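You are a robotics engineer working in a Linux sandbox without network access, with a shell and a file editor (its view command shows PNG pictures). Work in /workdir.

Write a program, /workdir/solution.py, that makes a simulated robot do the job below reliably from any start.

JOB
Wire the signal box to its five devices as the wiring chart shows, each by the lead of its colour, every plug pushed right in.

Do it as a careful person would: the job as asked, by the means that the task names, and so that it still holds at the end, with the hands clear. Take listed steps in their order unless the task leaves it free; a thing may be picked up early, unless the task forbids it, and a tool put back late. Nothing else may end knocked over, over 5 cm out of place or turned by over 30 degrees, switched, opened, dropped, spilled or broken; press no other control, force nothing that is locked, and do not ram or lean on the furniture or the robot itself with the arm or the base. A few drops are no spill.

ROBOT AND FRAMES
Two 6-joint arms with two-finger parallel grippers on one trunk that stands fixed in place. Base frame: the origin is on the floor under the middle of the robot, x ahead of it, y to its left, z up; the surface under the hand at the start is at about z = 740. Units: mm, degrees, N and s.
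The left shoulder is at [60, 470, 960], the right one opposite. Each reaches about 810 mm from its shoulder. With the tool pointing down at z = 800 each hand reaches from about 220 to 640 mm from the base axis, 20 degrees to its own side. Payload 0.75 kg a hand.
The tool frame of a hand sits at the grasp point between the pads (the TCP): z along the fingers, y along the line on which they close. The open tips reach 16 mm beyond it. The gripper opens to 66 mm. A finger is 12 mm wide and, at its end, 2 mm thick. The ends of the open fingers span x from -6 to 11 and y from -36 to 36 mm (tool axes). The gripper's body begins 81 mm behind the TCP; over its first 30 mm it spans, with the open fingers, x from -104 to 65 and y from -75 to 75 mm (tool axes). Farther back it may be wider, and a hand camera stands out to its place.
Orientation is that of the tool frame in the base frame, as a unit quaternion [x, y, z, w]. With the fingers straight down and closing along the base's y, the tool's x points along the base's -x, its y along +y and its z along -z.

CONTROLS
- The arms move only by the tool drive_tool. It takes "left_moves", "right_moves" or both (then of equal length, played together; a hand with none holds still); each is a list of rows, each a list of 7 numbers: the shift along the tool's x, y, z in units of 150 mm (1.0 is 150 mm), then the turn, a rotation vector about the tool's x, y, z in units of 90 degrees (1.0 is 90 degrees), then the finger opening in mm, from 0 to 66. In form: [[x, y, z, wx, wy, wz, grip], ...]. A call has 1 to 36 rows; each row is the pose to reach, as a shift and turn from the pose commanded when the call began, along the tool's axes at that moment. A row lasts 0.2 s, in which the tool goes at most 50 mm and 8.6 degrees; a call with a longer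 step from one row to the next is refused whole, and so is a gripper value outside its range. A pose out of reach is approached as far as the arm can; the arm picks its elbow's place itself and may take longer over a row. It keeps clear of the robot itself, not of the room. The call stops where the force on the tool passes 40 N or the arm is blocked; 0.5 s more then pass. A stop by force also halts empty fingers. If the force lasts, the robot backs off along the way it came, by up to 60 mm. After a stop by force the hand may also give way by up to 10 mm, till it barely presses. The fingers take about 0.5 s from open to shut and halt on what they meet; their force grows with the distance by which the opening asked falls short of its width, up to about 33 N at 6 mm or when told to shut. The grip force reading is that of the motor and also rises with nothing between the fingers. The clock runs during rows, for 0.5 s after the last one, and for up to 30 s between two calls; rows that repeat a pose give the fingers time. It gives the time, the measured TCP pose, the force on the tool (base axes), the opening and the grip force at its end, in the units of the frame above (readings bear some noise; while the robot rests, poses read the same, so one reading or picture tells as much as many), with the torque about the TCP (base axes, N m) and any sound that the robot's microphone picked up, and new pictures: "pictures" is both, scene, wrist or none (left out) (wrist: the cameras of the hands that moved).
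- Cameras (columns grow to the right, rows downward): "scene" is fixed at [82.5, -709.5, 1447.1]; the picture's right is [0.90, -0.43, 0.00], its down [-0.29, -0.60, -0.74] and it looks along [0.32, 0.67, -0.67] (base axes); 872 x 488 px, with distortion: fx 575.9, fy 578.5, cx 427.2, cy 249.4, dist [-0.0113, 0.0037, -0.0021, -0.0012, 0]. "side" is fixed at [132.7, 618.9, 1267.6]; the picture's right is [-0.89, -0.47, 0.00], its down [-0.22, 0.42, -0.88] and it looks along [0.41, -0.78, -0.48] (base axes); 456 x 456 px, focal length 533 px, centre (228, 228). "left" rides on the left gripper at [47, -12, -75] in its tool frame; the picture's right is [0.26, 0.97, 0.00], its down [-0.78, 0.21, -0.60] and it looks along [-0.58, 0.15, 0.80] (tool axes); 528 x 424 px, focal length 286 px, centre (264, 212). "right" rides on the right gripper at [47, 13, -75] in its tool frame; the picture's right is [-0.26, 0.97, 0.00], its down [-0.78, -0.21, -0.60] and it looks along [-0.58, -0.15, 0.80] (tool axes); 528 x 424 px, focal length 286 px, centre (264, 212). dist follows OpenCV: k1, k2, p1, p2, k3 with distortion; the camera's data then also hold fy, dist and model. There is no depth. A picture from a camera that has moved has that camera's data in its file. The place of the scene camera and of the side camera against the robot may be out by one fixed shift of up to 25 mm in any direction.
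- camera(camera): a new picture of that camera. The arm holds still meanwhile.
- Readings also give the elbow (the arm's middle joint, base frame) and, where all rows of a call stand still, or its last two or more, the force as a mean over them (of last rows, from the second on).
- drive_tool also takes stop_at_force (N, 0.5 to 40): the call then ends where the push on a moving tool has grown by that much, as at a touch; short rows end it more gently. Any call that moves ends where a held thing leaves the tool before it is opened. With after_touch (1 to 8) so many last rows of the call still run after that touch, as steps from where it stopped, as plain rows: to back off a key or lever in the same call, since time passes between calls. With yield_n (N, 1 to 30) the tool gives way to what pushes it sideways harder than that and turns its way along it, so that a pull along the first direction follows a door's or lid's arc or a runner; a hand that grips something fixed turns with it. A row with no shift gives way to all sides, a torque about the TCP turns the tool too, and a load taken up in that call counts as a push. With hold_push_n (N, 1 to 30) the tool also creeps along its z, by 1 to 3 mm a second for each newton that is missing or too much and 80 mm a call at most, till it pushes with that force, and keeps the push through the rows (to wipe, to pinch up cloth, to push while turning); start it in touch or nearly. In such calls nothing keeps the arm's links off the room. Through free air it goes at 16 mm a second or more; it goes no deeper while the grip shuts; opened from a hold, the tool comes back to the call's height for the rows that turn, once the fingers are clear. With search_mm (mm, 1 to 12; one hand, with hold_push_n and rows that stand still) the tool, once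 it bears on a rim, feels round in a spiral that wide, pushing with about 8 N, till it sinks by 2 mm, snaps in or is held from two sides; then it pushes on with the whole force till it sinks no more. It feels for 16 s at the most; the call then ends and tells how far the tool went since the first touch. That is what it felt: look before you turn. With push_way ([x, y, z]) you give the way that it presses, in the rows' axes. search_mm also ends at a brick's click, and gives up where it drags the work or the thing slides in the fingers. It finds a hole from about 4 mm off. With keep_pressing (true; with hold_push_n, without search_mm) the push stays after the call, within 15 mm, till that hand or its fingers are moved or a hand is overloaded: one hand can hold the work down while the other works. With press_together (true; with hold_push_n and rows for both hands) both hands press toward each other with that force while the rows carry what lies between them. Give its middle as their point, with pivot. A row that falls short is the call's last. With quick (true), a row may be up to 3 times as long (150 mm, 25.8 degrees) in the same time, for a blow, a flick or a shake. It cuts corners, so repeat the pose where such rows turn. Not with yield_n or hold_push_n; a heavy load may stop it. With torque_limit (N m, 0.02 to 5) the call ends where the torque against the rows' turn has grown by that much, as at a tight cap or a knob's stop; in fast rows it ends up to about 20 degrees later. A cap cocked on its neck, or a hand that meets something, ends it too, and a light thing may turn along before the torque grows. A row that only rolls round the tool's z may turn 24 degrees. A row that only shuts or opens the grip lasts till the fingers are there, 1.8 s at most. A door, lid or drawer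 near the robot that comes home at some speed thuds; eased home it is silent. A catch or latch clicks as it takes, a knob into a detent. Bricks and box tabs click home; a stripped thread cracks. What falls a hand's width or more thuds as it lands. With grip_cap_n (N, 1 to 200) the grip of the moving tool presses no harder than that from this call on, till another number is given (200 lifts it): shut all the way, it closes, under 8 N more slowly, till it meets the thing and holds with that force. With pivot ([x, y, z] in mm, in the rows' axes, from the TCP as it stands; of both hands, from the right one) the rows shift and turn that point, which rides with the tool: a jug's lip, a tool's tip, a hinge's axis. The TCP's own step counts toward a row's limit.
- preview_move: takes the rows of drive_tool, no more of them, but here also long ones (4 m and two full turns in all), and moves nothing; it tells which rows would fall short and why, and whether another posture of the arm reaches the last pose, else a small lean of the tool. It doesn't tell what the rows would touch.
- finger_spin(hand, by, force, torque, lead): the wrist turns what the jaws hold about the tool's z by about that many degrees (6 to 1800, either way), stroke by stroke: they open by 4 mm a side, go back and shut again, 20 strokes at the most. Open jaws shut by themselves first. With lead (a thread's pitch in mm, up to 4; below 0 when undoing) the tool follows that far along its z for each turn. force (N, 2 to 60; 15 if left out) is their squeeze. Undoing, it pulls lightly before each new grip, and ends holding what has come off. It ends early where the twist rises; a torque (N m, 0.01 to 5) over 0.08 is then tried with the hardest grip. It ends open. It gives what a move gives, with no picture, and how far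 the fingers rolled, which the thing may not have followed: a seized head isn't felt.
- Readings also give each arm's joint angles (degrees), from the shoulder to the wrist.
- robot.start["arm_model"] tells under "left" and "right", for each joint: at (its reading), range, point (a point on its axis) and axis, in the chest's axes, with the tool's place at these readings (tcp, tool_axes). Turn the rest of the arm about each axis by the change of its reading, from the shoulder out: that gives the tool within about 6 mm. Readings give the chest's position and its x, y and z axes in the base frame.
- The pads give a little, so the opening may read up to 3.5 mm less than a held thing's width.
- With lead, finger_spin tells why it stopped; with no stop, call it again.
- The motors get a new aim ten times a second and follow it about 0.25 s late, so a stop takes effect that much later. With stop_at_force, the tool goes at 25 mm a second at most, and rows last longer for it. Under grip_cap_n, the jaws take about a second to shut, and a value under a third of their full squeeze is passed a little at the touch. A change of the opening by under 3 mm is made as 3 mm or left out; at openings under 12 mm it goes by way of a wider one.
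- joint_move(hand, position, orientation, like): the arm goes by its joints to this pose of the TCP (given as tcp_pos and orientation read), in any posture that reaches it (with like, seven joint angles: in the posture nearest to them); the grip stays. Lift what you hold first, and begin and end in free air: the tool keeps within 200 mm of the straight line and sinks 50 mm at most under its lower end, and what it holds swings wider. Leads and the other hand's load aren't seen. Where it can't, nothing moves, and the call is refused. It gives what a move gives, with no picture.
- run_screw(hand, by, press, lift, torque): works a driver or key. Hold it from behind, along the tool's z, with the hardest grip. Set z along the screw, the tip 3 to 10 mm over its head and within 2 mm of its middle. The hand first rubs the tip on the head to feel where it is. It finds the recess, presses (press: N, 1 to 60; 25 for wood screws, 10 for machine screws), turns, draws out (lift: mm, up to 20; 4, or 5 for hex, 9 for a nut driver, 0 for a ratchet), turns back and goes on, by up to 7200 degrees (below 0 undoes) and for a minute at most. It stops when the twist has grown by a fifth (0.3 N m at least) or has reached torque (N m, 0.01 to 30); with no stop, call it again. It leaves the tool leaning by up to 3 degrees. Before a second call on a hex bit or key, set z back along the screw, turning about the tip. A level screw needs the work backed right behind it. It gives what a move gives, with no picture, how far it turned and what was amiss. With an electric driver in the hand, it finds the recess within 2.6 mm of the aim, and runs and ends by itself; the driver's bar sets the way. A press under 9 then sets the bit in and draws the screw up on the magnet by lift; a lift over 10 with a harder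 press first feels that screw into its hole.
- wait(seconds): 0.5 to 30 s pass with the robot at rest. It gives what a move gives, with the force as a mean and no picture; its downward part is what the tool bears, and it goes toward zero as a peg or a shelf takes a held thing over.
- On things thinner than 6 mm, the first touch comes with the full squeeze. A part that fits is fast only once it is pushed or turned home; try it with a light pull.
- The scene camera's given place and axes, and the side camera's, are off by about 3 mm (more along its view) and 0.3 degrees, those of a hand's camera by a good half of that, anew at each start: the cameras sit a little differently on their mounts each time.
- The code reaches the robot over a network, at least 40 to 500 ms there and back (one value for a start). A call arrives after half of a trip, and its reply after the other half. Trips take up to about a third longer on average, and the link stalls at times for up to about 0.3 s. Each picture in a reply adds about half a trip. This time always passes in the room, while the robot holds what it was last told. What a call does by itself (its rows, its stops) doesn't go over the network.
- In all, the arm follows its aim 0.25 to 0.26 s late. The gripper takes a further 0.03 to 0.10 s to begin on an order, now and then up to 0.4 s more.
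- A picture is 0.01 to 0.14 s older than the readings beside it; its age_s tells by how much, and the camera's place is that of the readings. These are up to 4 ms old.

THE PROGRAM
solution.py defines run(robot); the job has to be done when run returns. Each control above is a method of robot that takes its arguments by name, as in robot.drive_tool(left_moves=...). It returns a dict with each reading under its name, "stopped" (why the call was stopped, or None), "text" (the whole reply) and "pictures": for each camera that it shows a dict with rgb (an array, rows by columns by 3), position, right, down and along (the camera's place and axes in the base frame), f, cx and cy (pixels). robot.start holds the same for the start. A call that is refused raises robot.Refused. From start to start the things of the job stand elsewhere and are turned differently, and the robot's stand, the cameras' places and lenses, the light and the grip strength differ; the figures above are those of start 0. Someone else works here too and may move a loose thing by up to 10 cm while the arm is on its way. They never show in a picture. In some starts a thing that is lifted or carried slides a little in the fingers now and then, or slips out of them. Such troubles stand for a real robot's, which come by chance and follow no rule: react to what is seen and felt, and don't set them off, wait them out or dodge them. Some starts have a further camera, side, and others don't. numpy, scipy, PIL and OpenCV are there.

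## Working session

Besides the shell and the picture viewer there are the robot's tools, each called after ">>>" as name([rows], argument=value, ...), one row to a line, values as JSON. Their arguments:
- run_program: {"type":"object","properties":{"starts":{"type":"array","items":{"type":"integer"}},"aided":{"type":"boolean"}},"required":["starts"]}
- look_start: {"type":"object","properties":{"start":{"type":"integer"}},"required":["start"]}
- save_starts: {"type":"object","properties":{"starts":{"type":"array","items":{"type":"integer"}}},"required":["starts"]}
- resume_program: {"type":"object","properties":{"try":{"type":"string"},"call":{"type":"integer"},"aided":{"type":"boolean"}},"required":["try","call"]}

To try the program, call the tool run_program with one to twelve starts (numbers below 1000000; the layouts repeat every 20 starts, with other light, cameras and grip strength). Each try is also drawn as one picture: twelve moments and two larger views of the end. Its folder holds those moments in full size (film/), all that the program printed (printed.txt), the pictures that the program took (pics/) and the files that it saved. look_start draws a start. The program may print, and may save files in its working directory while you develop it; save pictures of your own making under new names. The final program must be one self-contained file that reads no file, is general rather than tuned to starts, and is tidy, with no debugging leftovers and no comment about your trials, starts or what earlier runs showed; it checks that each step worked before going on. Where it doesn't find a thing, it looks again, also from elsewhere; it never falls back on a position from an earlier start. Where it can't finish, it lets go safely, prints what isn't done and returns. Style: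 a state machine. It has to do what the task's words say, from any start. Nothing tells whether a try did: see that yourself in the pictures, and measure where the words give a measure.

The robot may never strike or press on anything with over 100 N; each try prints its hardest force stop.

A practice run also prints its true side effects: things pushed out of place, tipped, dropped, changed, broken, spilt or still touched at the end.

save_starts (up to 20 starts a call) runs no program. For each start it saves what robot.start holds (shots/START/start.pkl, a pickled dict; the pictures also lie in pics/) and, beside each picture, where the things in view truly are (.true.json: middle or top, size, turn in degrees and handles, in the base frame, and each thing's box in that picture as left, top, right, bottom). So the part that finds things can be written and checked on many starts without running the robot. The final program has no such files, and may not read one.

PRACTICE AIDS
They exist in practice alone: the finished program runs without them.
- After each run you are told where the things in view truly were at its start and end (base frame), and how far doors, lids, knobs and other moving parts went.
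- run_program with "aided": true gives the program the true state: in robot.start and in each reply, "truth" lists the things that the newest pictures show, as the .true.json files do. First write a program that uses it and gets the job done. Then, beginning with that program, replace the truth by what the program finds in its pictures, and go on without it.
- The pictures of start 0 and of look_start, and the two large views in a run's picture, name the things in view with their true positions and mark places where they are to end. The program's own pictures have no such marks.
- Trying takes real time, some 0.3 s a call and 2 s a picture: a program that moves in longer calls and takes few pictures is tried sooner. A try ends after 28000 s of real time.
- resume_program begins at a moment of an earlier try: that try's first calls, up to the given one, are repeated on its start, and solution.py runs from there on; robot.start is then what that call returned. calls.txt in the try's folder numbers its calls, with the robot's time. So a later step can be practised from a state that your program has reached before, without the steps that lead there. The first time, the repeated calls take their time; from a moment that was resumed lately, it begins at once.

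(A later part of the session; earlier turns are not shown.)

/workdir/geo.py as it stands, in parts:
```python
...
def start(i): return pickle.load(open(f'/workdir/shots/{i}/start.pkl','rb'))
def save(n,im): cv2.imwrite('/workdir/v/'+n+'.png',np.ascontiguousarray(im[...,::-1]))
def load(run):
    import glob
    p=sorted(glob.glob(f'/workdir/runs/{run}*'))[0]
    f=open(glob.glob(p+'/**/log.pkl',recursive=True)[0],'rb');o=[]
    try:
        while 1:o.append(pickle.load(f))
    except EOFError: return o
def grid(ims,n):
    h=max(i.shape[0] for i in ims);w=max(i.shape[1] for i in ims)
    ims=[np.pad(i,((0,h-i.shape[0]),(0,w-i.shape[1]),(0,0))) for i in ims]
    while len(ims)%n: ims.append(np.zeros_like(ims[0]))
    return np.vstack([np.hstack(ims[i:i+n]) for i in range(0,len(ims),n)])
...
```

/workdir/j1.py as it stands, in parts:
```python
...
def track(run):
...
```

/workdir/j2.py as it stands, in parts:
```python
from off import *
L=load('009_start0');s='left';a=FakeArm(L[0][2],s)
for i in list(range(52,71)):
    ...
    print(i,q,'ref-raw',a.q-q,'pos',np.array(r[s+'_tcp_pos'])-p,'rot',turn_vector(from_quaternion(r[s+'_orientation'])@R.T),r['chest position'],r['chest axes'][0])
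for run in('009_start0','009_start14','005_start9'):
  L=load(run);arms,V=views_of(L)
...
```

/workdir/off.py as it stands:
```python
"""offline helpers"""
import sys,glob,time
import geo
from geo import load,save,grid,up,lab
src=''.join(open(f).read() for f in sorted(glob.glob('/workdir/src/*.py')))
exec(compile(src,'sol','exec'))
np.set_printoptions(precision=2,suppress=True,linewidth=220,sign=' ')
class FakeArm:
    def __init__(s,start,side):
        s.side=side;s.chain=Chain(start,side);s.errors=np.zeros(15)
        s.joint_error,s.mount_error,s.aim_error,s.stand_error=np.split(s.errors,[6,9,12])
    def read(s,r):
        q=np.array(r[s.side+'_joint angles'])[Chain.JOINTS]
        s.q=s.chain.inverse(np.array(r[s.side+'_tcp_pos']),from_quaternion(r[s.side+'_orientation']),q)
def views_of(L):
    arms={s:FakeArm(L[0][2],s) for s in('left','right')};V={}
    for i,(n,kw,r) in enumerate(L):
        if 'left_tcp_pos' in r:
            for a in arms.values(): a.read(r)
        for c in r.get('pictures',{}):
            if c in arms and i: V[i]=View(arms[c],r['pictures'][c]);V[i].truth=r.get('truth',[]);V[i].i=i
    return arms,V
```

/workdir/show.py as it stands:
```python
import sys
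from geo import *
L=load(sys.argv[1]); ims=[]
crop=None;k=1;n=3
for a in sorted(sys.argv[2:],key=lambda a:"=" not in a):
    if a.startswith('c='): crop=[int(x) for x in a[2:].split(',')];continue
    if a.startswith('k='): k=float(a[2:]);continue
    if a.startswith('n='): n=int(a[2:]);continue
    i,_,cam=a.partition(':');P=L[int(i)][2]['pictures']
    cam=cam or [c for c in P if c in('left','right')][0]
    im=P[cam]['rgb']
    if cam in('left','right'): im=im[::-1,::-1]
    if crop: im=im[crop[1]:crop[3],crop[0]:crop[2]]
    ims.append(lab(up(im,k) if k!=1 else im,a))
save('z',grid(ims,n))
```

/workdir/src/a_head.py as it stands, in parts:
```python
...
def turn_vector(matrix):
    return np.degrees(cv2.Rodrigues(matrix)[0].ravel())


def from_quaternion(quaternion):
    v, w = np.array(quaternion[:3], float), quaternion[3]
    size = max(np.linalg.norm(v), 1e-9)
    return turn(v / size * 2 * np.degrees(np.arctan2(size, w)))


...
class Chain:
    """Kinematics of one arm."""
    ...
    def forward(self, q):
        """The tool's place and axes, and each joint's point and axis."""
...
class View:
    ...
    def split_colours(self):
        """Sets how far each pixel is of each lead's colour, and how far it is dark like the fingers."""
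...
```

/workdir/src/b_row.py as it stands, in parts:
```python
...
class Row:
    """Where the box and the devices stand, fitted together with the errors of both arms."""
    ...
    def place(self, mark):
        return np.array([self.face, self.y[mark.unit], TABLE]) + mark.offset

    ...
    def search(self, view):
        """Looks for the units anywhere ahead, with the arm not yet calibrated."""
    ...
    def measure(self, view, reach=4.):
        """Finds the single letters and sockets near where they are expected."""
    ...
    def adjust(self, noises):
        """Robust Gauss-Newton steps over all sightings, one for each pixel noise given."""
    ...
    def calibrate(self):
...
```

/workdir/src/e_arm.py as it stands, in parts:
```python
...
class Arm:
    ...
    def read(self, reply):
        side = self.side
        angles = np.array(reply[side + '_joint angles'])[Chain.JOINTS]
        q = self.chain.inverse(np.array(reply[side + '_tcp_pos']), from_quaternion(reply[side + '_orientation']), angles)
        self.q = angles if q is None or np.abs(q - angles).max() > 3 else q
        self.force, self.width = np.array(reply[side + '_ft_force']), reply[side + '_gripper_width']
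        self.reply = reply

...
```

```bash
cd /workdir && cat > j4.py <<'E'
from j1 import *
L=load(sys.argv[1]);o=track(sys.argv[1])['right'];c0=o[0]['q']+o[0]['lead']
print(c0)
a=FakeArm(L[0][2],'right');p0,R0=a.chain.forward(c0)[:2]
for k,d in enumerate(o):
    r=L[d['i']][2];raw=np.array(r['right_joint angles'])[Chain.JOINTS]
    pr,Rr=a.chain.forward(raw)[:2];pc,Rc=a.chain.forward(d['q']+d['lead'])[:2]
    if int(sys.argv[2])<=k<int(sys.argv[3]):print('%3d'%k,'cmd',*['%5.2f'%x for x in d['q']+d['lead']-c0],' raw',*['%5.2f'%x for x in raw-c0],' tcp-fk',*['%4.1f'%x for x in r['right_tcp_pos']-pr],' ',*['%5.2f'%x for x in turn_vector(from_quaternion(r['right_orientation'])@Rr.T)])
E
python j4.py 010_start14 0 62; python j4.py 010_start14 150 170
```

```text
[ 37.52  29.42  96.09 -18.87  39.98  50.45]
  0 cmd  0.00  0.00  0.00  0.00  0.00  0.00  raw -0.02 -0.42  0.51 -0.23  0.22  0.15  tcp-fk  0.1 -0.1  0.4   -0.01 -0.02 -0.09
  1 cmd  0.15 -0.00 -0.00 -0.00  0.00  0.00  raw  0.08 -0.42  0.41 -0.33  0.22  0.35  tcp-fk  0.0  0.1  0.0   -0.09 -0.00  0.06
  2 cmd  0.30 -0.00  0.00 -0.00  0.00  0.00  raw  0.18 -0.42  0.31 -0.33  0.22  0.45  tcp-fk -0.2 -0.2 -0.4   -0.07  0.08  0.07
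  3 cmd  0.45 -0.00  0.00 -0.00 -0.00  0.00  raw  0.38 -0.32  0.31 -0.43  0.22  0.45  tcp-fk  0.4 -0.1  0.5    0.03 -0.07 -0.08
  4 cmd  0.60 -0.00  0.00 -0.00 -0.00  0.00  raw  0.48 -0.32  0.21 -0.43  0.22  0.45  tcp-fk  0.2 -0.1  0.4    0.06 -0.01 -0.04
  5 cmd  0.75  0.00 -0.00  0.00  0.00 -0.00  raw  0.58 -0.32  0.01 -0.43  0.32  0.45  tcp-fk  0.2 -0.2 -0.2   -0.01  0.09 -0.00
  6 cmd  0.60 -0.00  0.00 -0.00  0.00  0.00  raw  0.58 -0.22  0.01 -0.53  0.32  0.55  tcp-fk  0.4  0.3  0.7    0.09 -0.05  0.03
  7 cmd  0.45 -0.00 -0.00 -0.00  0.00  0.00  raw  0.58 -0.22 -0.09 -0.53  0.32  0.55  tcp-fk  0.0  0.0  0.1    0.02  0.03  0.03
  8 cmd  0.30 -0.00 -0.00 -0.00  0.00  0.00  raw  0.48 -0.22 -0.09 -0.53  0.32  0.45  tcp-fk -0.1  0.4  0.0    0.06  0.03  0.04
  9 cmd  0.15 -0.00 -0.00 -0.00  0.00  0.00  raw  0.28 -0.22 -0.09 -0.53  0.32  0.15  tcp-fk  0.1  0.1 -0.2    0.03  0.02  0.05
 10 cmd -0.00 -0.00 -0.00  0.00  0.00 -0.00  raw  0.08 -0.12 -0.09 -0.43  0.22  0.25  tcp-fk -0.1  0.7  0.6    0.09 -0.04  0.06
 11 cmd -0.15 -0.00 -0.00 -0.00  0.00  0.00  raw -0.02 -0.12 -0.09 -0.43  0.22  0.25  tcp-fk -0.1  0.6  0.5   -0.00 -0.04  0.02
 12 cmd -0.30 -0.00 -0.00  0.00  0.00 -0.00  raw -0.22 -0.12 -0.09 -0.33  0.02  0.25  tcp-fk  0.1  0.2  0.2    0.05 -0.08  0.04
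 13 cmd -0.45  0.00 -0.00  0.00  0.00 -0.00  raw -0.42 -0.12 -0.09 -0.23  0.02 -0.15  tcp-fk  0.2 -0.2 -0.2    0.02 -0.02 -0.09
 14 cmd -0.60  0.00 -0.00  0.00  0.00 -0.00  raw -0.42 -0.12 -0.19 -0.23  0.62 -0.05  tcp-fk  0.3 -0.0  0.2   -0.08 -0.07 -0.03
 15 cmd -0.75 -0.00 -0.00  0.00  0.00 -0.00  raw -0.72 -0.12 -0.29 -0.23  0.62 -0.05  tcp-fk -0.5  0.2 -0.2    0.01  0.01  0.06
 16 cmd -0.60 -0.00 -0.00  0.00  0.00 -0.00  raw -0.72 -0.12 -0.29 -0.23  0.62 -0.05  tcp-fk -0.4  0.3 -0.1    0.01  0.01  0.06
 17 cmd -0.45 -0.00  0.00  0.00  0.00  0.00  raw -0.62 -0.02 -0.39 -0.23  0.72  0.05  tcp-fk -0.4  0.3  0.5    0.07 -0.06 -0.03
 18 cmd -0.30  0.00 -0.00  0.00  0.00 -0.00  raw -0.62 -0.02 -0.39  0.17  0.62 -0.45  tcp-fk -0.1  0.3  0.2   -0.02  0.03 -0.05
 19 cmd -0.15  0.00 -0.00  0.00  0.00 -0.00  raw -0.42 -0.02 -0.39  0.17  0.62 -0.35  tcp-fk  0.0  0.4  0.1    0.02 -0.08  0.09
 20 cmd -0.00  0.00 -0.00  0.00  0.00 -0.00  raw -0.22 -0.02 -0.39  0.17  0.62 -0.15  tcp-fk  0.2  0.2  0.1   -0.05 -0.08  0.07
 21 cmd -0.00  0.40 -0.00  0.00  0.00 -0.00  raw -0.12 -0.02 -0.19 -0.23  0.02  0.15  tcp-fk -0.1 -0.2 -0.2    0.00 -0.02  0.02
 22 cmd -0.00  0.80 -0.00  0.00  0.00 -0.00  raw -0.12  0.28 -0.19 -0.23  0.12  0.15  tcp-fk -0.1 -0.0  0.2    0.03 -0.07  0.01
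 23 cmd -0.00  1.20 -0.00  0.00  0.00 -0.00  raw -0.12  0.68 -0.19 -0.23  0.12  0.15  tcp-fk -0.2  0.3 -0.0    0.05  0.06 -0.04
 24 cmd -0.00  1.60 -0.00  0.00  0.00 -0.00  raw -0.12  1.08 -0.19 -0.13  0.12  0.15  tcp-fk -0.2 -0.1 -0.1    0.00  0.05 -0.02
 25 cmd -0.00  2.00 -0.00  0.00  0.00 -0.00  raw -0.12  1.58 -0.19 -0.13  0.12  0.15  tcp-fk -0.1  0.0  0.1    0.08 -0.00 -0.06
 26 cmd -0.00  1.60 -0.00 -0.00  0.00  0.00  raw -0.12  1.58 -0.19 -0.33  0.32  0.35  tcp-fk -0.3  0.2  0.0   -0.03  0.10 -0.11
 27 cmd -0.00  1.20 -0.00  0.00  0.00 -0.00  raw -0.12  1.58 -0.19 -0.23  0.22  0.15  tcp-fk -0.2  0.2  0.2   -0.04 -0.02  0.10
 28 cmd -0.00  0.80 -0.00  0.00  0.00 -0.00  raw -0.12  1.58 -0.19  0.07  0.32 -0.45  tcp-fk -0.2  0.3  0.0    0.09 -0.10  0.09
 29 cmd -0.00  0.40 -0.00  0.00  0.00 -0.00  raw -0.12  1.58 -0.19 -0.23  0.22 -0.05  tcp-fk  0.1  0.2  0.8    0.00 -0.02  0.02
 30 cmd -0.00  0.00 -0.00  0.00  0.00 -0.00  raw -0.12  1.48 -0.19 -0.43  0.22  0.15  tcp-fk -0.3  0.1  0.1   -0.09  0.05 -0.04
 31 cmd -0.00 -0.40 -0.00  0.00  0.00 -0.00  raw -0.12  1.48 -0.19 -0.43  0.42  0.15  tcp-fk -0.0  0.1  0.4   -0.06  0.03 -0.01
 32 cmd -0.00 -0.80 -0.00  0.00  0.00 -0.00  raw -0.12  1.28 -0.29 -0.23  0.52  0.15  tcp-fk -0.4  0.2  0.1    0.08 -0.00 -0.03
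 33 cmd -0.00 -1.20 -0.00  0.00  0.00 -0.00  raw -0.12  0.78 -0.29 -0.03  0.12 -0.35  tcp-fk -0.1  0.0  0.1   -0.10  0.09  0.04
 34 cmd -0.00 -1.60 -0.00  0.00  0.00 -0.00  raw -0.12  0.48 -0.29 -0.43  0.22  0.25  tcp-fk -0.1  0.0 -0.0    0.04 -0.00 -0.03
 35 cmd -0.00 -2.00 -0.00  0.00  0.00 -0.00  raw -0.12  0.18 -0.29 -0.13  0.32  0.05  tcp-fk -0.3 -0.0 -0.4   -0.09  0.02  0.00
 36 cmd -0.00 -1.60 -0.00  0.00  0.00 -0.00  raw -0.12  0.18 -0.29 -0.23  0.12  0.25  tcp-fk -0.1  0.1  0.4    0.01 -0.04  0.01
 37 cmd -0.00 -1.20 -0.00  0.00  0.00 -0.00  raw -0.12  0.08 -0.19 -0.33 -0.08  0.45  tcp-fk -0.3 -0.3 -0.1   -0.12  0.02 -0.03
 38 cmd -0.00 -0.80 -0.00  0.00  0.00 -0.00  raw -0.12  0.08 -0.09 -0.03 -0.08 -0.25  tcp-fk  0.1 -0.0  0.1   -0.09  0.04 -0.06
 39 cmd -0.00 -0.40 -0.00  0.00  0.00 -0.00  raw -0.12  0.08 -0.09 -0.53 -0.08  0.15  tcp-fk -0.1 -0.0 -0.2   -0.02  0.04  0.00
 40 cmd -0.00  0.00 -0.00  0.00  0.00 -0.00  raw -0.12  0.08 -0.09 -0.43 -0.08  0.05  tcp-fk -0.4 -0.1 -0.3   -0.03 -0.01 -0.14
 41 cmd -0.00 -0.00  0.25  0.00  0.00 -0.00  raw -0.12  0.08 -0.09 -0.43  0.22  0.05  tcp-fk -0.4 -0.2 -0.3   -0.04  0.04 -0.10
 42 cmd -0.00 -0.00  0.50  0.00  0.00 -0.00  raw -0.12  0.08  0.21 -0.43  0.22  0.05  tcp-fk  0.2  0.2 -0.1    0.01  0.03 -0.01
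 43 cmd -0.00  0.00  0.75  0.00  0.00 -0.00  raw -0.12  0.08  0.51 -0.43  0.22  0.15  tcp-fk -0.3 -0.2 -0.3   -0.16  0.02 -0.09
 44 cmd -0.00  0.00  1.00  0.00  0.00 -0.00  raw -0.12  0.08  0.81 -0.43  0.22  0.15  tcp-fk  0.3  0.2 -0.1    0.01 -0.09  0.02
 45 cmd -0.00  0.00  1.25  0.00  0.00 -0.00  raw -0.12  0.08  1.21 -0.43 -0.08  0.25  tcp-fk -0.2 -0.2 -0.5   -0.12  0.01  0.01
 46 cmd  0.00 -0.00  1.00  0.00  0.00 -0.00  raw -0.12  0.08  1.21 -0.13  0.02  0.05  tcp-fk -0.0 -0.4 -0.5   -0.04  0.03 -0.06
 47 cmd -0.00  0.00  0.75  0.00  0.00 -0.00  raw -0.12  0.18  0.91 -0.03  0.32 -0.25  tcp-fk  0.1 -0.2  0.3    0.07  0.05 -0.10
 48 cmd -0.00  0.00  0.50  0.00  0.00 -0.00  raw -0.22  0.18  0.81  0.17  0.32 -0.35  tcp-fk -0.3  0.5  0.4    0.03  0.04  0.05
 49 cmd -0.00  0.00  0.25  0.00  0.00 -0.00  raw -0.12  0.18  0.71 -0.53  0.32  0.35  tcp-fk -0.0  0.1  0.2    0.00  0.01 -0.07
 50 cmd -0.00  0.00 -0.00  0.00  0.00 -0.00  raw -0.12  0.18  0.21 -0.53  0.52  0.35  tcp-fk -0.1  0.1  0.3   -0.06  0.04  0.12
 51 cmd -0.00  0.00 -0.25  0.00  0.00 -0.00  raw -0.12  0.18  0.01 -0.43  0.32  0.15  tcp-fk -0.1  0.4  0.3    0.12 -0.07  0.02
 52 cmd -0.00  0.00 -0.50  0.00  0.00 -0.00  raw -0.12  0.18 -0.09 -0.43  0.32  0.25  tcp-fk  0.1  0.6  0.5    0.05 -0.10 -0.00
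 53 cmd -0.00  0.00 -0.75  0.00  0.00 -0.00  raw -0.12  0.18 -0.19 -0.53  0.02  0.45  tcp-fk  0.2  0.3  0.5    0.01 -0.02 -0.03
 54 cmd -0.00  0.00 -1.00  0.00  0.00 -0.00  raw -0.12  0.18 -0.59 -0.53  0.12  0.45  tcp-fk -0.3  0.3  0.1    0.09  0.00 -0.07
 55 cmd -0.00  0.00 -1.25  0.00  0.00 -0.00  raw -0.12  0.18 -0.89 -0.13  0.42 -0.25  tcp-fk -0.0  0.2  0.1    0.02 -0.04  0.03
 56 cmd -0.00 -0.00 -1.00  0.00  0.00 -0.00  raw -0.12  0.18 -0.89 -0.13  0.12 -0.25  tcp-fk  0.1  0.2  0.3    0.03 -0.07 -0.01
 57 cmd -0.00  0.00 -0.75  0.00  0.00 -0.00  raw -0.12  0.18 -0.89 -0.33  0.12 -0.05  tcp-fk -0.1  0.1  0.2   -0.02  0.03  0.05
 58 cmd -0.00  0.00 -0.50  0.00  0.00 -0.00  raw -0.12  0.18 -0.79 -0.43  0.12 -0.05  tcp-fk -0.2  0.2  0.1   -0.01  0.00 -0.03
 59 cmd -0.00 -0.00 -0.25  0.00  0.00 -0.00  raw -0.12  0.18 -0.69 -0.43  0.32 -0.05  tcp-fk -0.1  0.3  0.0    0.09  0.02  0.00
 60 cmd -0.00 -0.00 -0.00  0.00  0.00  0.00  raw -0.12  0.18 -0.39 -0.43  0.32  0.05  tcp-fk -0.2  0.3 -0.0    0.03  0.01 -0.06
 61 cmd -0.00  0.00 -0.00  0.30  0.00 -0.00  raw -0.12  0.18 -0.19 -0.23  0.12  0.05  tcp-fk -0.2  0.1  0.0   -0.01  0.01  0.02
[ 37.52  29.42  96.09 -18.87  39.98  50.45]
150 cmd  0.46  1.13  0.33  0.46  0.68  0.25  raw  0.28  1.28  0.31 -0.13  0.22  0.55  tcp-fk  0.1 -0.2 -0.0   -0.09 -0.09  0.02
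151 cmd  0.43 -0.91 -0.72  0.17  0.35 -0.34  raw  0.38  1.08 -0.29 -0.53  0.52  0.25  tcp-fk -0.1  0.4 -0.1    0.02 -0.03 -0.05
152 cmd -0.13  1.48  0.12  0.08 -0.49  0.02  raw  0.08  1.08 -0.29 -0.53 -0.08  0.45  tcp-fk -0.1 -0.1 -0.3   -0.09 -0.01  0.00
153 cmd  0.03 -1.48  0.96  0.07 -0.79  0.27  raw  0.08  0.38  0.61 -0.33 -0.28  0.55  tcp-fk  0.3  0.1  0.1   -0.03 -0.03  0.09
154 cmd  0.57  0.32 -0.36 -0.31  0.28 -0.31  raw  0.58  0.38  0.21 -1.13  0.12  0.65  tcp-fk -0.0 -0.2 -0.0    0.04 -0.01 -0.06
155 cmd  0.09  0.37  0.92 -0.43  0.00  0.24  raw  0.48  0.38  0.91 -1.33  0.02  1.05  tcp-fk  0.3 -0.3  0.0   -0.02  0.05 -0.04
156 cmd -0.39 -0.40 -0.88  0.23 -0.66 -0.11  raw -0.02  0.38 -0.49 -0.63 -0.18  0.85  tcp-fk -0.0  0.3  0.1   -0.04  0.01  0.18
157 cmd  0.45 -0.10  0.82  0.27  0.67 -0.38  raw  0.38  0.38  0.21 -0.23  0.92  0.15  tcp-fk -0.0  0.4  0.2   -0.06 -0.05  0.01
158 cmd -0.51 -1.55  0.74  0.14 -0.00 -0.34  raw -0.42  0.28  0.41 -0.03  0.32 -0.15  tcp-fk -0.2  0.3  0.1   -0.05  0.03  0.09
159 cmd  0.21 -0.65  0.42 -0.04  0.01  0.29  raw  0.08  0.28  0.41 -0.33  0.22  0.45  tcp-fk  0.1 -0.2  0.2    0.00  0.03 -0.14
160 cmd -0.49  0.28 -0.61  0.31 -0.02  0.49  raw -0.42  0.28 -0.19  0.07  0.22  0.75  tcp-fk -0.1  0.6  0.4    0.00 -0.06  0.07
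161 cmd -0.49  0.28 -0.61  0.31 -0.02  0.49  raw -0.42  0.28 -0.29  0.07  0.22  0.75  tcp-fk -0.2  0.4  0.1   -0.06  0.02  0.07
162 cmd -0.49  0.28 -0.61  0.31 -0.02  0.49  raw -0.42  0.28 -0.39  0.07  0.22  0.75  tcp-fk -0.4 -0.2 -0.2    0.01  0.10 -0.02
163 cmd -0.49  0.28 -0.61  0.31 -0.02  0.49  raw -0.42  0.28 -0.39  0.07  0.22  0.75  tcp-fk -0.1 -0.1 -0.0    0.01 -0.01 -0.02
164 cmd -0.49  0.28 -0.61  0.31 -0.02  0.49  raw -0.42  0.28 -0.39  0.07  0.22  0.75  tcp-fk  0.1 -0.1  0.1    0.01 -0.01 -0.02
165 cmd -0.49  0.28 -0.61  0.31 -0.02  0.49  raw -0.42  0.28 -0.49  0.07  0.22  0.75  tcp-fk -0.2 -0.2 -0.2   -0.05  0.07 -0.02
166 cmd -0.49  0.28 -0.61  0.31 -0.02  0.49  raw -0.42  0.28 -0.49  0.07  0.22  0.75  tcp-fk -0.0 -0.2 -0.1    0.06  0.07  0.00
```

```bash
cd /workdir && cat > j5.py <<'E'
from j1 import *
for run in('010_start14','010_start1'):
    L=load(run);o=track(run)['right'];a=FakeArm(L[0][2],'right')
    A=[];B=[]
    for d in o:
        r=L[d['i']][2];raw=np.array(r['right_joint angles'])[Chain.JOINTS]
        q=(raw+d['q'])/2
        A.append(np.r_[d['q']+d['lead']-q,1]);B.append(np.r_[r['right_ft_force'],r['right_wrist_torque']])
    A=np.array(A);B=np.array(B);W=np.linalg.lstsq(A,B,rcond=None)[0]
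    print(run);print(W.T);print('res',(B-A@W).std(0),'sd',B.std(0))
    p,R,pts,ax=a.chain.forward(o[0]['q']);J=np.c_[np.cross(ax,p-pts)/1000,ax]
    print('J^T W');print(J@W.T)
    print('Jv^T F');print(J[:,:3]@W.T[:3])
print(L[5][2]['text'])
print(J)
E
python j5.py
```

```text
010_start14
[[ 0.62 -2.41  5.26  0.6   5.17 -0.15 -0.73]
 [-1.64 -1.73  4.   -0.29  4.53 -0.    0.02]
 [-0.58  2.14  0.48  0.16  0.26 -0.09  0.78]
 [ 0.2   0.02  0.05 -0.04  0.05 -0.07 -0.01]
 [-0.06 -0.02 -0.07  0.03 -0.03  0.01 -0.  ]
 [ 0.01  0.01  0.03  0.04 -0.    0.03 -0.01]]
res [ 1.43  1.32  0.61  0.08  0.08  0.04] sd [ 2.71  2.17  1.51  0.09  0.08  0.05]
J^T W
[[-0.85 -0.07  0.29 -0.25  0.51  0.07  0.19]
 [ 0.18 -0.71 -1.17 -0.07 -1.07  0.11 -0.31]
 [ 0.19  0.41 -2.62 -0.11 -2.62  0.12 -0.02]
 [-0.07  0.01 -0.21 -0.12 -0.11 -0.04  0.04]
 [ 0.02  0.44 -1.35 -0.   -1.38  0.07  0.06]
 [ 0.06 -0.   -0.01 -0.05  0.02 -0.05  0.01]]
Jv^T F
[[-0.85 -0.08  0.26 -0.28  0.51  0.04  0.2 ]
 [ 0.35 -0.68 -1.09 -0.12 -1.01  0.06 -0.31]
 [ 0.36  0.44 -2.54 -0.16 -2.56  0.07 -0.03]
 [-0.17  0.01 -0.18 -0.09 -0.12  0.02  0.04]
 [ 0.2   0.46 -1.27 -0.03 -1.33  0.02  0.05]
 [ 0.    0.   -0.    0.   -0.    0.    0.  ]]
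010_start1
[[-0.2  -2.4   6.41  1.19  5.03 -1.16 -0.62]
 [-1.89 -1.79  4.77  0.82  3.93 -0.46 -0.29]
 [ 0.26  2.26  1.1   0.36  0.22 -0.42  0.74]
 [ 0.11  0.01  0.05 -0.09  0.07  0.03  0.04]
 [-0.09 -0.01 -0.04  0.06 -0.04 -0.08 -0.03]
 [-0.01  0.    0.03  0.01  0.02  0.09  0.01]]
res [ 1.42  1.15  0.64  0.08  0.08  0.04] sd [ 2.87  2.19  1.62  0.08  0.09  0.05]
J^T W
[[-0.75 -0.1   0.31  0.03  0.31  0.21  0.05]
 [-0.1  -0.75 -1.63 -0.26 -1.    0.28 -0.33]
 [ 0.26  0.4  -3.28 -0.53 -2.45  0.48 -0.03]
 [-0.12  0.   -0.25 -0.09 -0.14  0.01  0.02]
 [ 0.17  0.46 -1.62 -0.19 -1.3   0.13  0.04]
 [ 0.05  0.   -0.01 -0.04  0.01 -0.08  0.01]]
Jv^T F
[[-0.74 -0.11  0.28  0.02  0.3   0.12  0.04]
 [ 0.04 -0.73 -1.56 -0.36 -0.93  0.36 -0.28]
 [ 0.4   0.41 -3.21 -0.63 -2.38  0.56  0.03]
 [-0.15 -0.   -0.24 -0.06 -0.15  0.08  0.01]
 [ 0.3   0.47 -1.55 -0.28 -1.22  0.23  0.09]
 [ 0.    0.    0.    0.    0.   -0.    0.  ]]
time: 9.9
left_tcp_pos: [327.1, 331.2, 1000.3]
left_orientation: [-0.002, 0.996, -0.007, 0.086]
left_ft_force: [3.1, -2.6, 1.1]
left_mean force: [3.33, -2.44, 0.6]
left_wrist_torque: [0.07, 0.05, 0.01]
left_gripper_width: 65.9
left_gripper_force: 0.1
left_joint angles: [30.4, -15.4, 0.0, 118.5, -4.7, 68.1, 32.0]
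left_elbow: [40.9, 481.0, 1265.1]
right_tcp_pos: [478.3, -198.0, 832.8]
right_orientation: [-0.002, 0.984, -0.001, 0.176]
right_ft_force: [-1.5, -2.2, 1.6]
right_mean force: [-2.28, -1.95, 1.86]
right_wrist_torque: [-0.01, 0.08, -0.03]
right_gripper_width: 65.9
right_gripper_force: 0.0
right_joint angles: [38.0, 29.1, 0.0, 96.2, -19.4, 40.2, 50.9]
right_elbow: [216.0, -348.1, 1192.8]
right joints allow a turn about the tool's z of: [120.0, -220.0]
chest position: [-0.0, 0.0, 959.9]
chest axes: [[1.0, 0.0, 0.0], [0.0, 1.0, 0.0], [0.0, 0.0, 1.0]]
[[-0.27  0.42  0.    0.    0.    1.  ]
 [-0.1  -0.08 -0.49 -0.61  0.79  0.  ]
 [-0.29 -0.22 -0.3  -0.61  0.79  0.  ]
 [-0.09  0.08 -0.03  0.65  0.5  -0.58]
 [-0.12 -0.15 -0.04 -0.72  0.64 -0.26]
 [ 0.   -0.    0.    0.33 -0.01 -0.94]]
```

```bash
cd /workdir && cat > j6.py <<'E'
from j1 import *
import matplotlib;matplotlib.use('Agg');import matplotlib.pyplot as plt
fig,ax=plt.subplots(2,3,figsize=(15,9))
for run in('009_start0','009_start1/','009_start14'):
  run=run.strip('/')
  for s,o in track(run).items():
    lost=False;A=[];B=[]
    for d in o:
        if d['flag']=='LOST': lost=True
        if d['flag']=='reset': lost=False;continue
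        if not lost: A.append(d['lead']);B.append(d['tau'])
    A=np.array(A);B=np.array(B)
    for j in range(6): ax.flat[j].plot(A[:,j],B[:,j],'.',label=run+s);ax.flat[j].grid(True);ax.flat[j].set_title('joint %d tau vs lead'%j)
    print(run,s,len(A),len(o))
ax.flat[0].legend();plt.tight_layout();plt.savefig('v/z.png',dpi=80)
E
python j6.py
```

```text
Traceback (most recent call last):
  File "/workdir/j6.py", line 2, in <module>
    import matplotlib;matplotlib.use('Agg');import matplotlib.pyplot as plt
    ^^^^^^^^^^^^^^^^^
ModuleNotFoundError: No module named 'matplotlib'
```

```bash
cd /workdir && cat >> geo.py <<'E'
def scatter(series,title='',w=420,h=330):
    im=np.full((h,w,3),255,np.uint8);P=np.vstack([np.c_[x,y] for x,y in series]);lo,hi=np.nanmin(P,0),np.nanmax(P,0);sp=hi-lo+1e-9;lo=lo-.05*sp;hi=hi+.05*sp
    f=lambda x,y:(int(35+(x-lo[0])/(hi[0]-lo[0])*(w-40)),int(h-20-(y-lo[1])/(hi[1]-lo[1])*(h-40)))
    for k in(0,1):
        st=10**np.floor(np.log10((hi[k]-lo[k])/2.5));st*=1 if (hi[k]-lo[k])/st<8 else 2 if (hi[k]-lo[k])/st<16 else 5
        for t in np.arange(np.ceil(lo[k]/st),hi[k]/st)*st:
            a,b=(f(t,lo[1]),f(t,hi[1])) if k==0 else (f(lo[0],t),f(hi[0],t));cv2.line(im,a,b,(120,)*3 if abs(t)<1e-9 else (215,)*3,1)
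            cv2.putText(im,'%g'%round(t,6),(a[0]-8,h-5) if k==0 else (0,a[1]+4),0,.38,(0,0,0),1)
    C=[(220,0,0),(0,150,0),(0,0,230),(220,140,0),(160,0,200),(0,160,170),(90,90,90),(0,0,0)]
    for i,(x,y) in enumerate(series):
        for a,b in zip(x,y):
            if np.isfinite(a+b): cv2.circle(im,f(a,b),2,C[i%8],-1)
    cv2.putText(im,title,(40,14),0,.5,(0,0,0),1);return im
E
cat > j6.py <<'E'
from j1 import *
S=[[] for j in range(6)]
for run in('009_start0','009_start1','009_start14'):
  for s,o in track(run).items():
    lost=False;A=[];B=[]
    for d in o:
        if d['flag']=='LOST': lost=True
        if d['flag']=='reset': lost=False;continue
        if not lost: A.append(d['lead']);B.append(d['tau'])
    A=np.array(A);B=np.array(B)
    for j in range(6): S[j].append((A[:,j],B[:,j]))
    print(run,s,len(A),len(o))
save('z',grid([geo.scatter(S[j],'joint %d tau vs lead'%j) for j in range(6)],3))
E
python j6.py
```

```text
009_start0 left 39 40
009_start0 right 33 130
009_start1 left 38 39
009_start1 right 111 135
009_start14 left 39 40
009_start14 right 31 147
```

View /workdir/v/z.png

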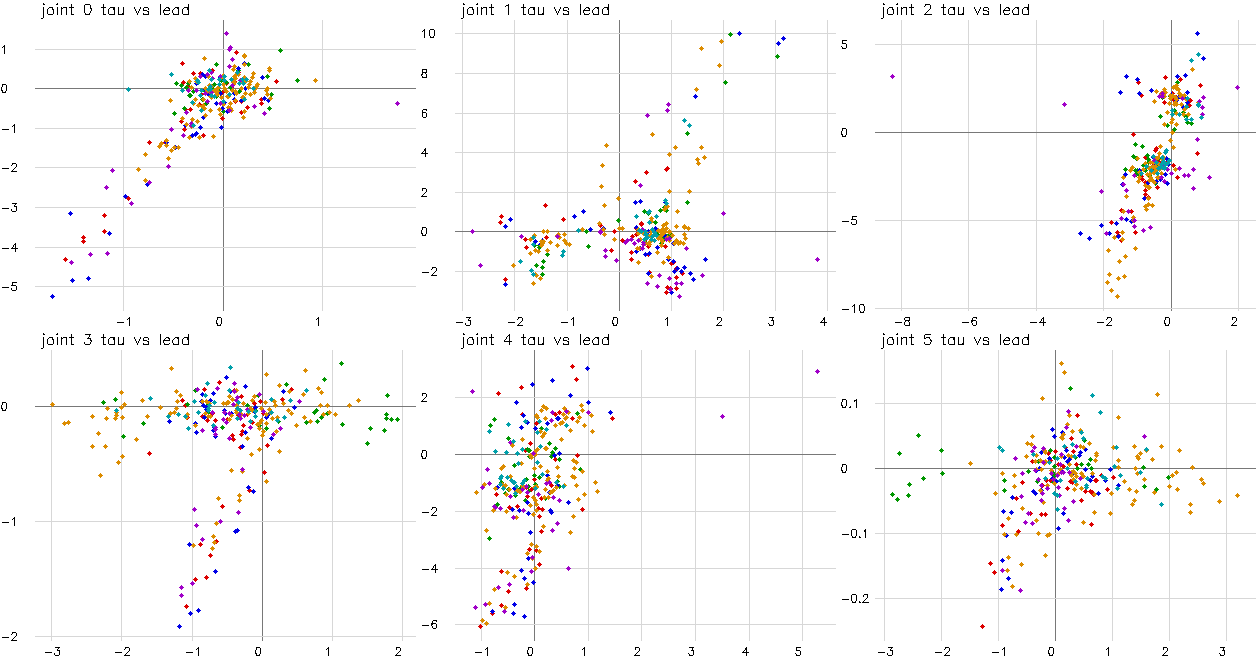

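```bash
cd /workdir && python show.py 009_start0 35 65 100 127 155 143 n=3 k=0.9 && cp v/z.png v/z1.png && python show.py 009_start0 35 65 100 127 155 143 n=3 k=3.2 c=200,120,330,270
```

```text
(no output)
```

View /workdir/v/z1.png

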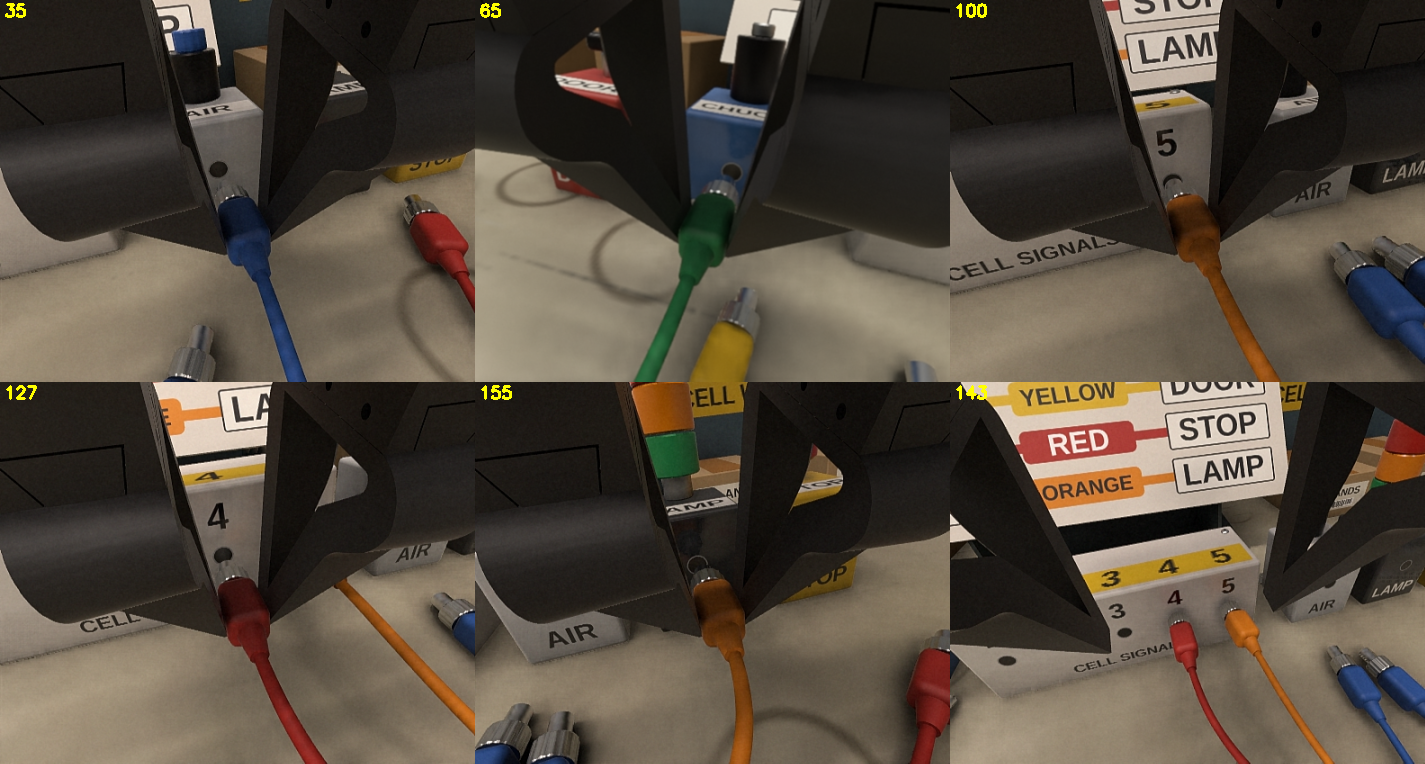

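View /workdir/v/z.png

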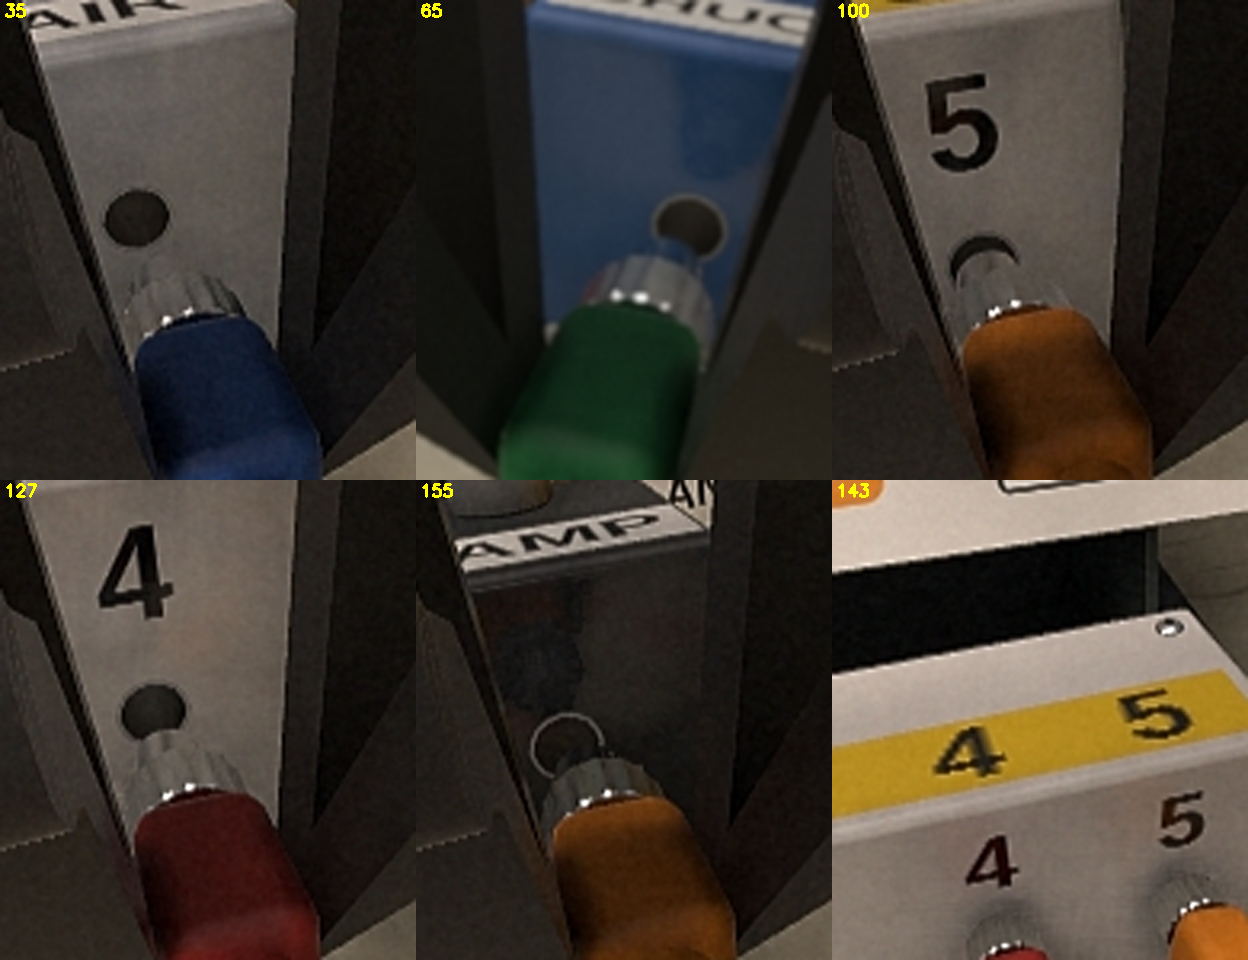

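```bash
cd /workdir && cat > j7.py <<'E'
from j1 import *
S=[[] for j in range(6)];import re
for run in('009_start0','009_start1','009_start14'):
  T=open('runs/%s/printed.txt'%run).read()
  lean={int(m) for m in re.findall(r'lean (\d+) t',T)}
  for s,o in track(run).items():
    seqs=[];cur=[]
    for k,d in enumerate(o):
        if d['i'] in lean and d['flag']=='' : cur.append(d)
        elif cur: seqs.append(cur);cur=[]
    for q in seqs:
        if len(q)<4: continue
        A=np.array([d['lead'] for d in q]);B=np.array([d['tau'] for d in q]);A-=A.mean(0);B-=B.mean(0)
        for j in range(6): S[j].append((A[:,j],B[:,j]))
for j in range(6):
    a=np.concatenate([x for x,y in S[j]]);b=np.concatenate([y for x,y in S[j]]);print(j,a@b/(a@a),b@b/(a@b))
save('z',grid([geo.scatter(S[j],'joint %d tau vs lead'%j) for j in range(6)],3))
E
python j7.py
```

```text
0 2.742340645315796 3.231288372774043
1 0.8477305151287915 3.8805516285760993
2 2.4226680008642663 7.166875025808099
3 0.7323716252004551 1.3181753465433197
4 2.14548781894042 2.9447705837509983
5 0.10823120609426921 0.3026871474919475
```

View /workdir/v/z.png

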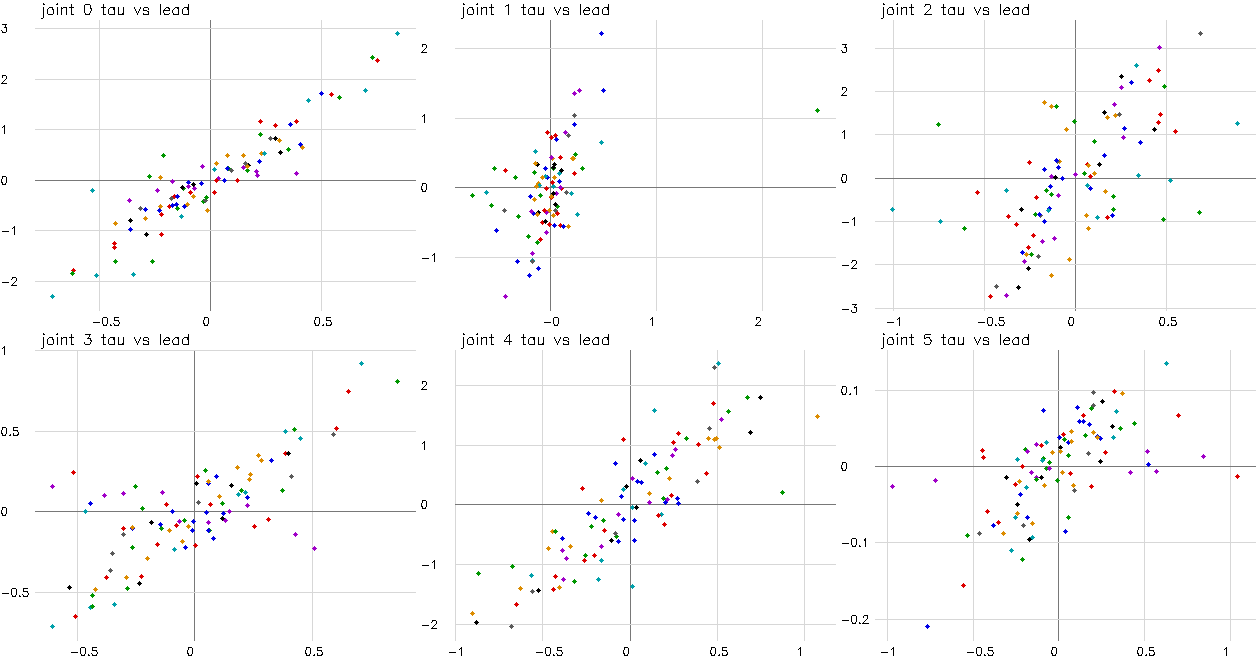

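```bash
cd /workdir && cat t7.py; cat t6.py | head -30; grep -h held runs/009_start*/printed.txt | cut -c1-200
```

```text
from off import *
import pickle
run='005_start16'
L=load(run);arms,V=views_of(L);e,face,ys=pickle.load(open(f'/tmp/{run}.cal','rb'))
for s in arms: arms[s].errors[:]=e[s]
ims=[]
for i in (8,11,33):
    v=V[i];v.place();im=up(v.rgb,2)
    for n,y in ys.items():
        if n=='BOX':continue
        for x,col in((37,(255,255,255)),):
          for z in range(810,911,10):
            P=np.array([face+x,y,z])
            if v.sees(P):
                q=v.project(P)*2+.5;cv2.circle(im,tuple(int(a) for a in q),2,(255,0,255) if z%50==0 else col,-1)
    ims.append(im[::-1,::-1][:600,200:900])
save('z',grid(ims,3))
from off import *
import pickle
ims=[];E=[]
for run in ('005_start0','005_start3','005_start9','005_start16'):
    L=load(run);arms,V=views_of(L);e,face,ys=pickle.load(open(f'/tmp/{run}.cal','rb'))
    for s in arms: arms[s].errors[:]=e[s]
    t=time.time()
    for i in list(V)[::2]:
        v=V[i];v.place();v.split_colours()
        for c in HUES:
            for p in plugs_on_table(v,c,face):
                T=[t for t in v.truth if t['name']==c+' plug']
                d=[np.array(t['centre'])-p.middle for t in T]
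                k=np.argmin([np.linalg.norm(x) for x in d]) if T else None
                r=(*(-d[k][:2]),wrap(p.heading-T[k]['yaw']-90)) if T else (99,99,99)
                D=p.middle-v.t
                E.append((*r,p.own,p.bare,p.spill,*D,int(run[9:]),i,v.arm.side=='left'))
                if np.linalg.norm(D)<150 and p.own>.7 and len(ims)<40:
                    P=Patch(v,p);M=np.c_[np.eye(2)/P.scale,P.corner];im=cv2.warpAffine(v.rgb,M,(270,270),flags=cv2.INTER_CUBIC|cv2.WARP_INVERSE_MAP)
                    for parts in(COLOURED_PARTS,METAL_PARTS):
                        cs,_=cv2.findContours(P.outline(p,parts),cv2.RETR_LIST,cv2.CHAIN_APPROX_NONE);cv2.drawContours(im,cs,-1,(255,255,255),1)
                    ims.append(im[::-1,::-1])
    print(run,time.time()-t)
E=np.array(E);np.save('/tmp/E',E);save('z',grid(ims[::max(1,len(ims)//18)][:18],6))
   held 35 [ 507.1 -290.4  782.9] [ 505.1 -291.5  784. ] [ 0.1 -0.4 -0. ] [ 95.    2.4   4.9] (array([ 506.7, -290. ,  782. ]), 0.0, 89)
   held 65 [ 506.6   59.1  784.6] [ 509.1   59.2  785.2] [-0.2 -1.6  0.4] [ 93.3   2.4   4.7] (array([ 508.3,   60. ,  785. ]), 1.0, 91)
   held 100 [ 508.  -200.7  783.3] [ 509.7 -200.1  786.7] [ 0.1 -3.3  0.1] [ 95.4   2.6  10. ] (array([ 512.1, -199. ,  785. ]), 2.0, 94)
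   held 127 [ 508.2 -158.8  783.4] [ 507.9 -158.8  784.6] [ 0.2 -2.3 -0.2] [ 95.5   2.4   5. ] (array([ 508.1, -158. ,  784. ]), -1.0, 90)
   held 155 [ 509.9 -366.   784.2] [ 509.2 -365.8  786.5] [ 0.2 -4.2 -0.4] [ 96.3   3.    8.8] (array([ 511.1, -365. ,  784. ]), -1.0, 91)
   held 23 [ 499.3 -437.8  782. ] [ 502.4 -435.7  783.5] [ 0.2 -3.4 -0.3] [ 94.5   2.2   5.9] (array([ 501.4, -436. ,  783. ]), 0.0, 89)
   held 45 [ 499.8 -289.7  781.9] [ 498.5 -288.2  784. ] [ 0.3 -3.   0.1] [ 97.5   1.9   6.8] (array([ 498.7, -288. ,  783. ]), 0.0, 92)
    push 51 t 106.1 [13.2  0.2 -2. ] [-3.6 -1.1  4.6] stopped in row 10 (right hand): it sank and bears again, or is held from two sides; the commanded pose is now the measured one True ['the right to
   held 69 [ 501.8   57.4  782.3] [ 501.4   59.4  784. ] [-0.4 -1.5 -0.5] [ 92.3   3.9   4.7] (array([ 502.2,   59. ,  782. ]), 0.0, 90)
   held 101 [ 501.1 -199.5  782.1] [ 500.7 -199.4  785.1] [ 0.2 -2.7  0.6] [ 96.8   2.8   7.1] (array([ 502.6, -199. ,  784. ]), 2.0, 93)
   held 127 [ 502.1 -158.6  781.4] [ 501.5 -158.7  782.4] [ 0.2 -1.4 -0.3] [ 95.3   2.8   5.1] (array([ 501.7, -159. ,  782. ]), -1.0, 91)
   held 157 [ 501.3 -365.2  783.4] [ 501.7 -364.9  785.5] [ 0.2 -3.4  0.7] [ 97.4   2.1   8.2] (array([ 501.7, -365. ,  784. ]), 1.0, 92)
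   held 23 [ 501.4 -439.3  781.9] [ 500.6 -437.9  781.6] [ 0.2 -3.  -0.3] [ 96.4   1.8   4.8] (array([ 499.9, -438. ,  782. ]), -1.0, 90)
   held 45 [ 500.7 -288.5  782.6] [ 501.  -287.9  783.9] [ 0.1 -1.8  0.4] [ 96.4   2.    5.1] (array([ 500.1, -288. ,  783. ]), 0.0, 90)
   held 80 [ 502.6   57.5  782.7] [ 503.    56.8  783.7] [-0.6 -2.5 -0.4] [ 93.6   2.5   4.9] (array([ 503.3,   56. ,  783. ]), -2.0, 90)
   held 112 [ 500.2 -199.1  782.1] [ 500.  -197.8  783.5] [ 0.6 -3.8 -0.5] [ 97.6   2.3   5.9] (array([ 499.9, -198. ,  783. ]), -2.0, 91)
   held 138 [ 501.1 -158.2  782.9] [ 501.7 -157.1  783.7] [ 0.2 -3.  -0.4] [ 96.3   2.7   4.8] (array([ 500.8, -157. ,  784. ]), -1.0, 92)
   held 169 [ 501.1 -364.3  780.2] [ 501.8 -363.3  781.8] [ 0.2 -4.4  0.1] [ 97.5   2.4   6.1] (array([ 501.8, -363. ,  781. ]), 0.0, 90)
```

```bash
cd /workdir && cat > h1.py <<'E'
"""replay the calibration of the x1 runs, keep the in-hand views"""
from off import *
import pickle,re
out=[]
for run in('009_start0','009_start1','009_start14'):
    L=load(run);arms,V=views_of(L);row=Row([arms['left'],arms['right']]);ids=sorted(V)
    for i in ids[:7]: row.search(V[i])
    row.calibrate()
    for i in ids[7:]:
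        V[i].place();row.measure(V[i]);row.adjust((1,.5))
    for v in row.views: row.measure(v,2.5)
    row.adjust((1,.5,.5))
    print(run,row.face,{k:round(x,1) for k,x in row.y.items()},arms['left'].errors,arms['right'].errors)
    T=open('runs/%s/printed.txt'%run).read();cols=re.findall(r'== (\w+)',T)
    for m in re.finditer(r'held (\d+) \[([^\]]*)\]',T):
        i=int(m[1]);c=re.findall(r'== (\w+)',T[:m.start()])[-1];v=V[i];g=np.array(m[2].split(),float)
        t=min([t for t in v.truth if t['name']==c+' plug'],key=lambda t:np.linalg.norm(np.array(t['centre'])-g))
        v.sightings=[];v.split_colours();out.append((v,c,g,t,row.face))
print(t)
pickle.dump(out,open('/tmp/held.pkl','wb'))
E
sed -i 's/^class FakeArm:/import __main__\nclass FakeArm:/' off.py; time python h1.py
```

```text
009_start0 547.1615665306883 {'LAMP': np.float64(-366.3), 'BOX': np.float64(-120.7), 'AIR': np.float64(-291.0), 'DOOR': np.float64(149.4), 'CHUCK': np.float64(59.5)} [-0.82  0.02  0.28  2.98 -0.51  3.91 -3.4  -0.48  2.58  0.08 -0.08 -0.05  2.07  2.21  1.41] [-1.47 -0.27 -0.03  4.08 -0.61 -6.91  1.42  1.16 -2.6  -0.21  0.12  0.06 -2.07 -2.21 -0.62]
009_start1 540.7001257391291 {'LAMP': np.float64(-365.2), 'STOP': np.float64(-440.2), 'AIR': np.float64(-290.3), 'BOX': np.float64(-120.2), 'CHUCK': np.float64(60.1), 'DOOR': np.float64(150.2)} [-0.03  0.21 -0.19  0.54  0.98 -1.33  1.5   0.63 -2.83 -0.03  0.08  0.06 -0.64 -0.05  1.98] [ 0.74  0.18 -0.16 -2.03  1.38  2.99 -2.48 -1.02  2.72  0.02 -0.08 -0.04  0.64  0.05 -0.34]
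009_start14 539.8374307328114 {'LAMP': np.float64(-365.4), 'STOP': np.float64(-440.3), 'AIR': np.float64(-290.5), 'BOX': np.float64(-120.5), 'CHUCK': np.float64(60.0), 'DOOR': np.float64(150.1)} [-0.15  0.03  0.1   0.8   1.76 -1.15 -1.24  0.96 -1.44 -0.06 -0.2  -0.15  1.9   0.29  0.03] [ 0.32  0.39  0.22 -1.11  0.21 -0.4   0.5   1.12  1.14 -0.13 -0.06 -0.07 -1.9  -0.29  3.76]
{'name': 'orange plug', 'centre': [507.0, -363.0, 781.0], 'size': [16.0, 16.0, 45.0], 'yaw': -90.0, 'tilt': 90, 'foot_top_z': [773.0, 789.0]}
real	0m40.167s
user	0m39.161s
sys	0m0.834s
```

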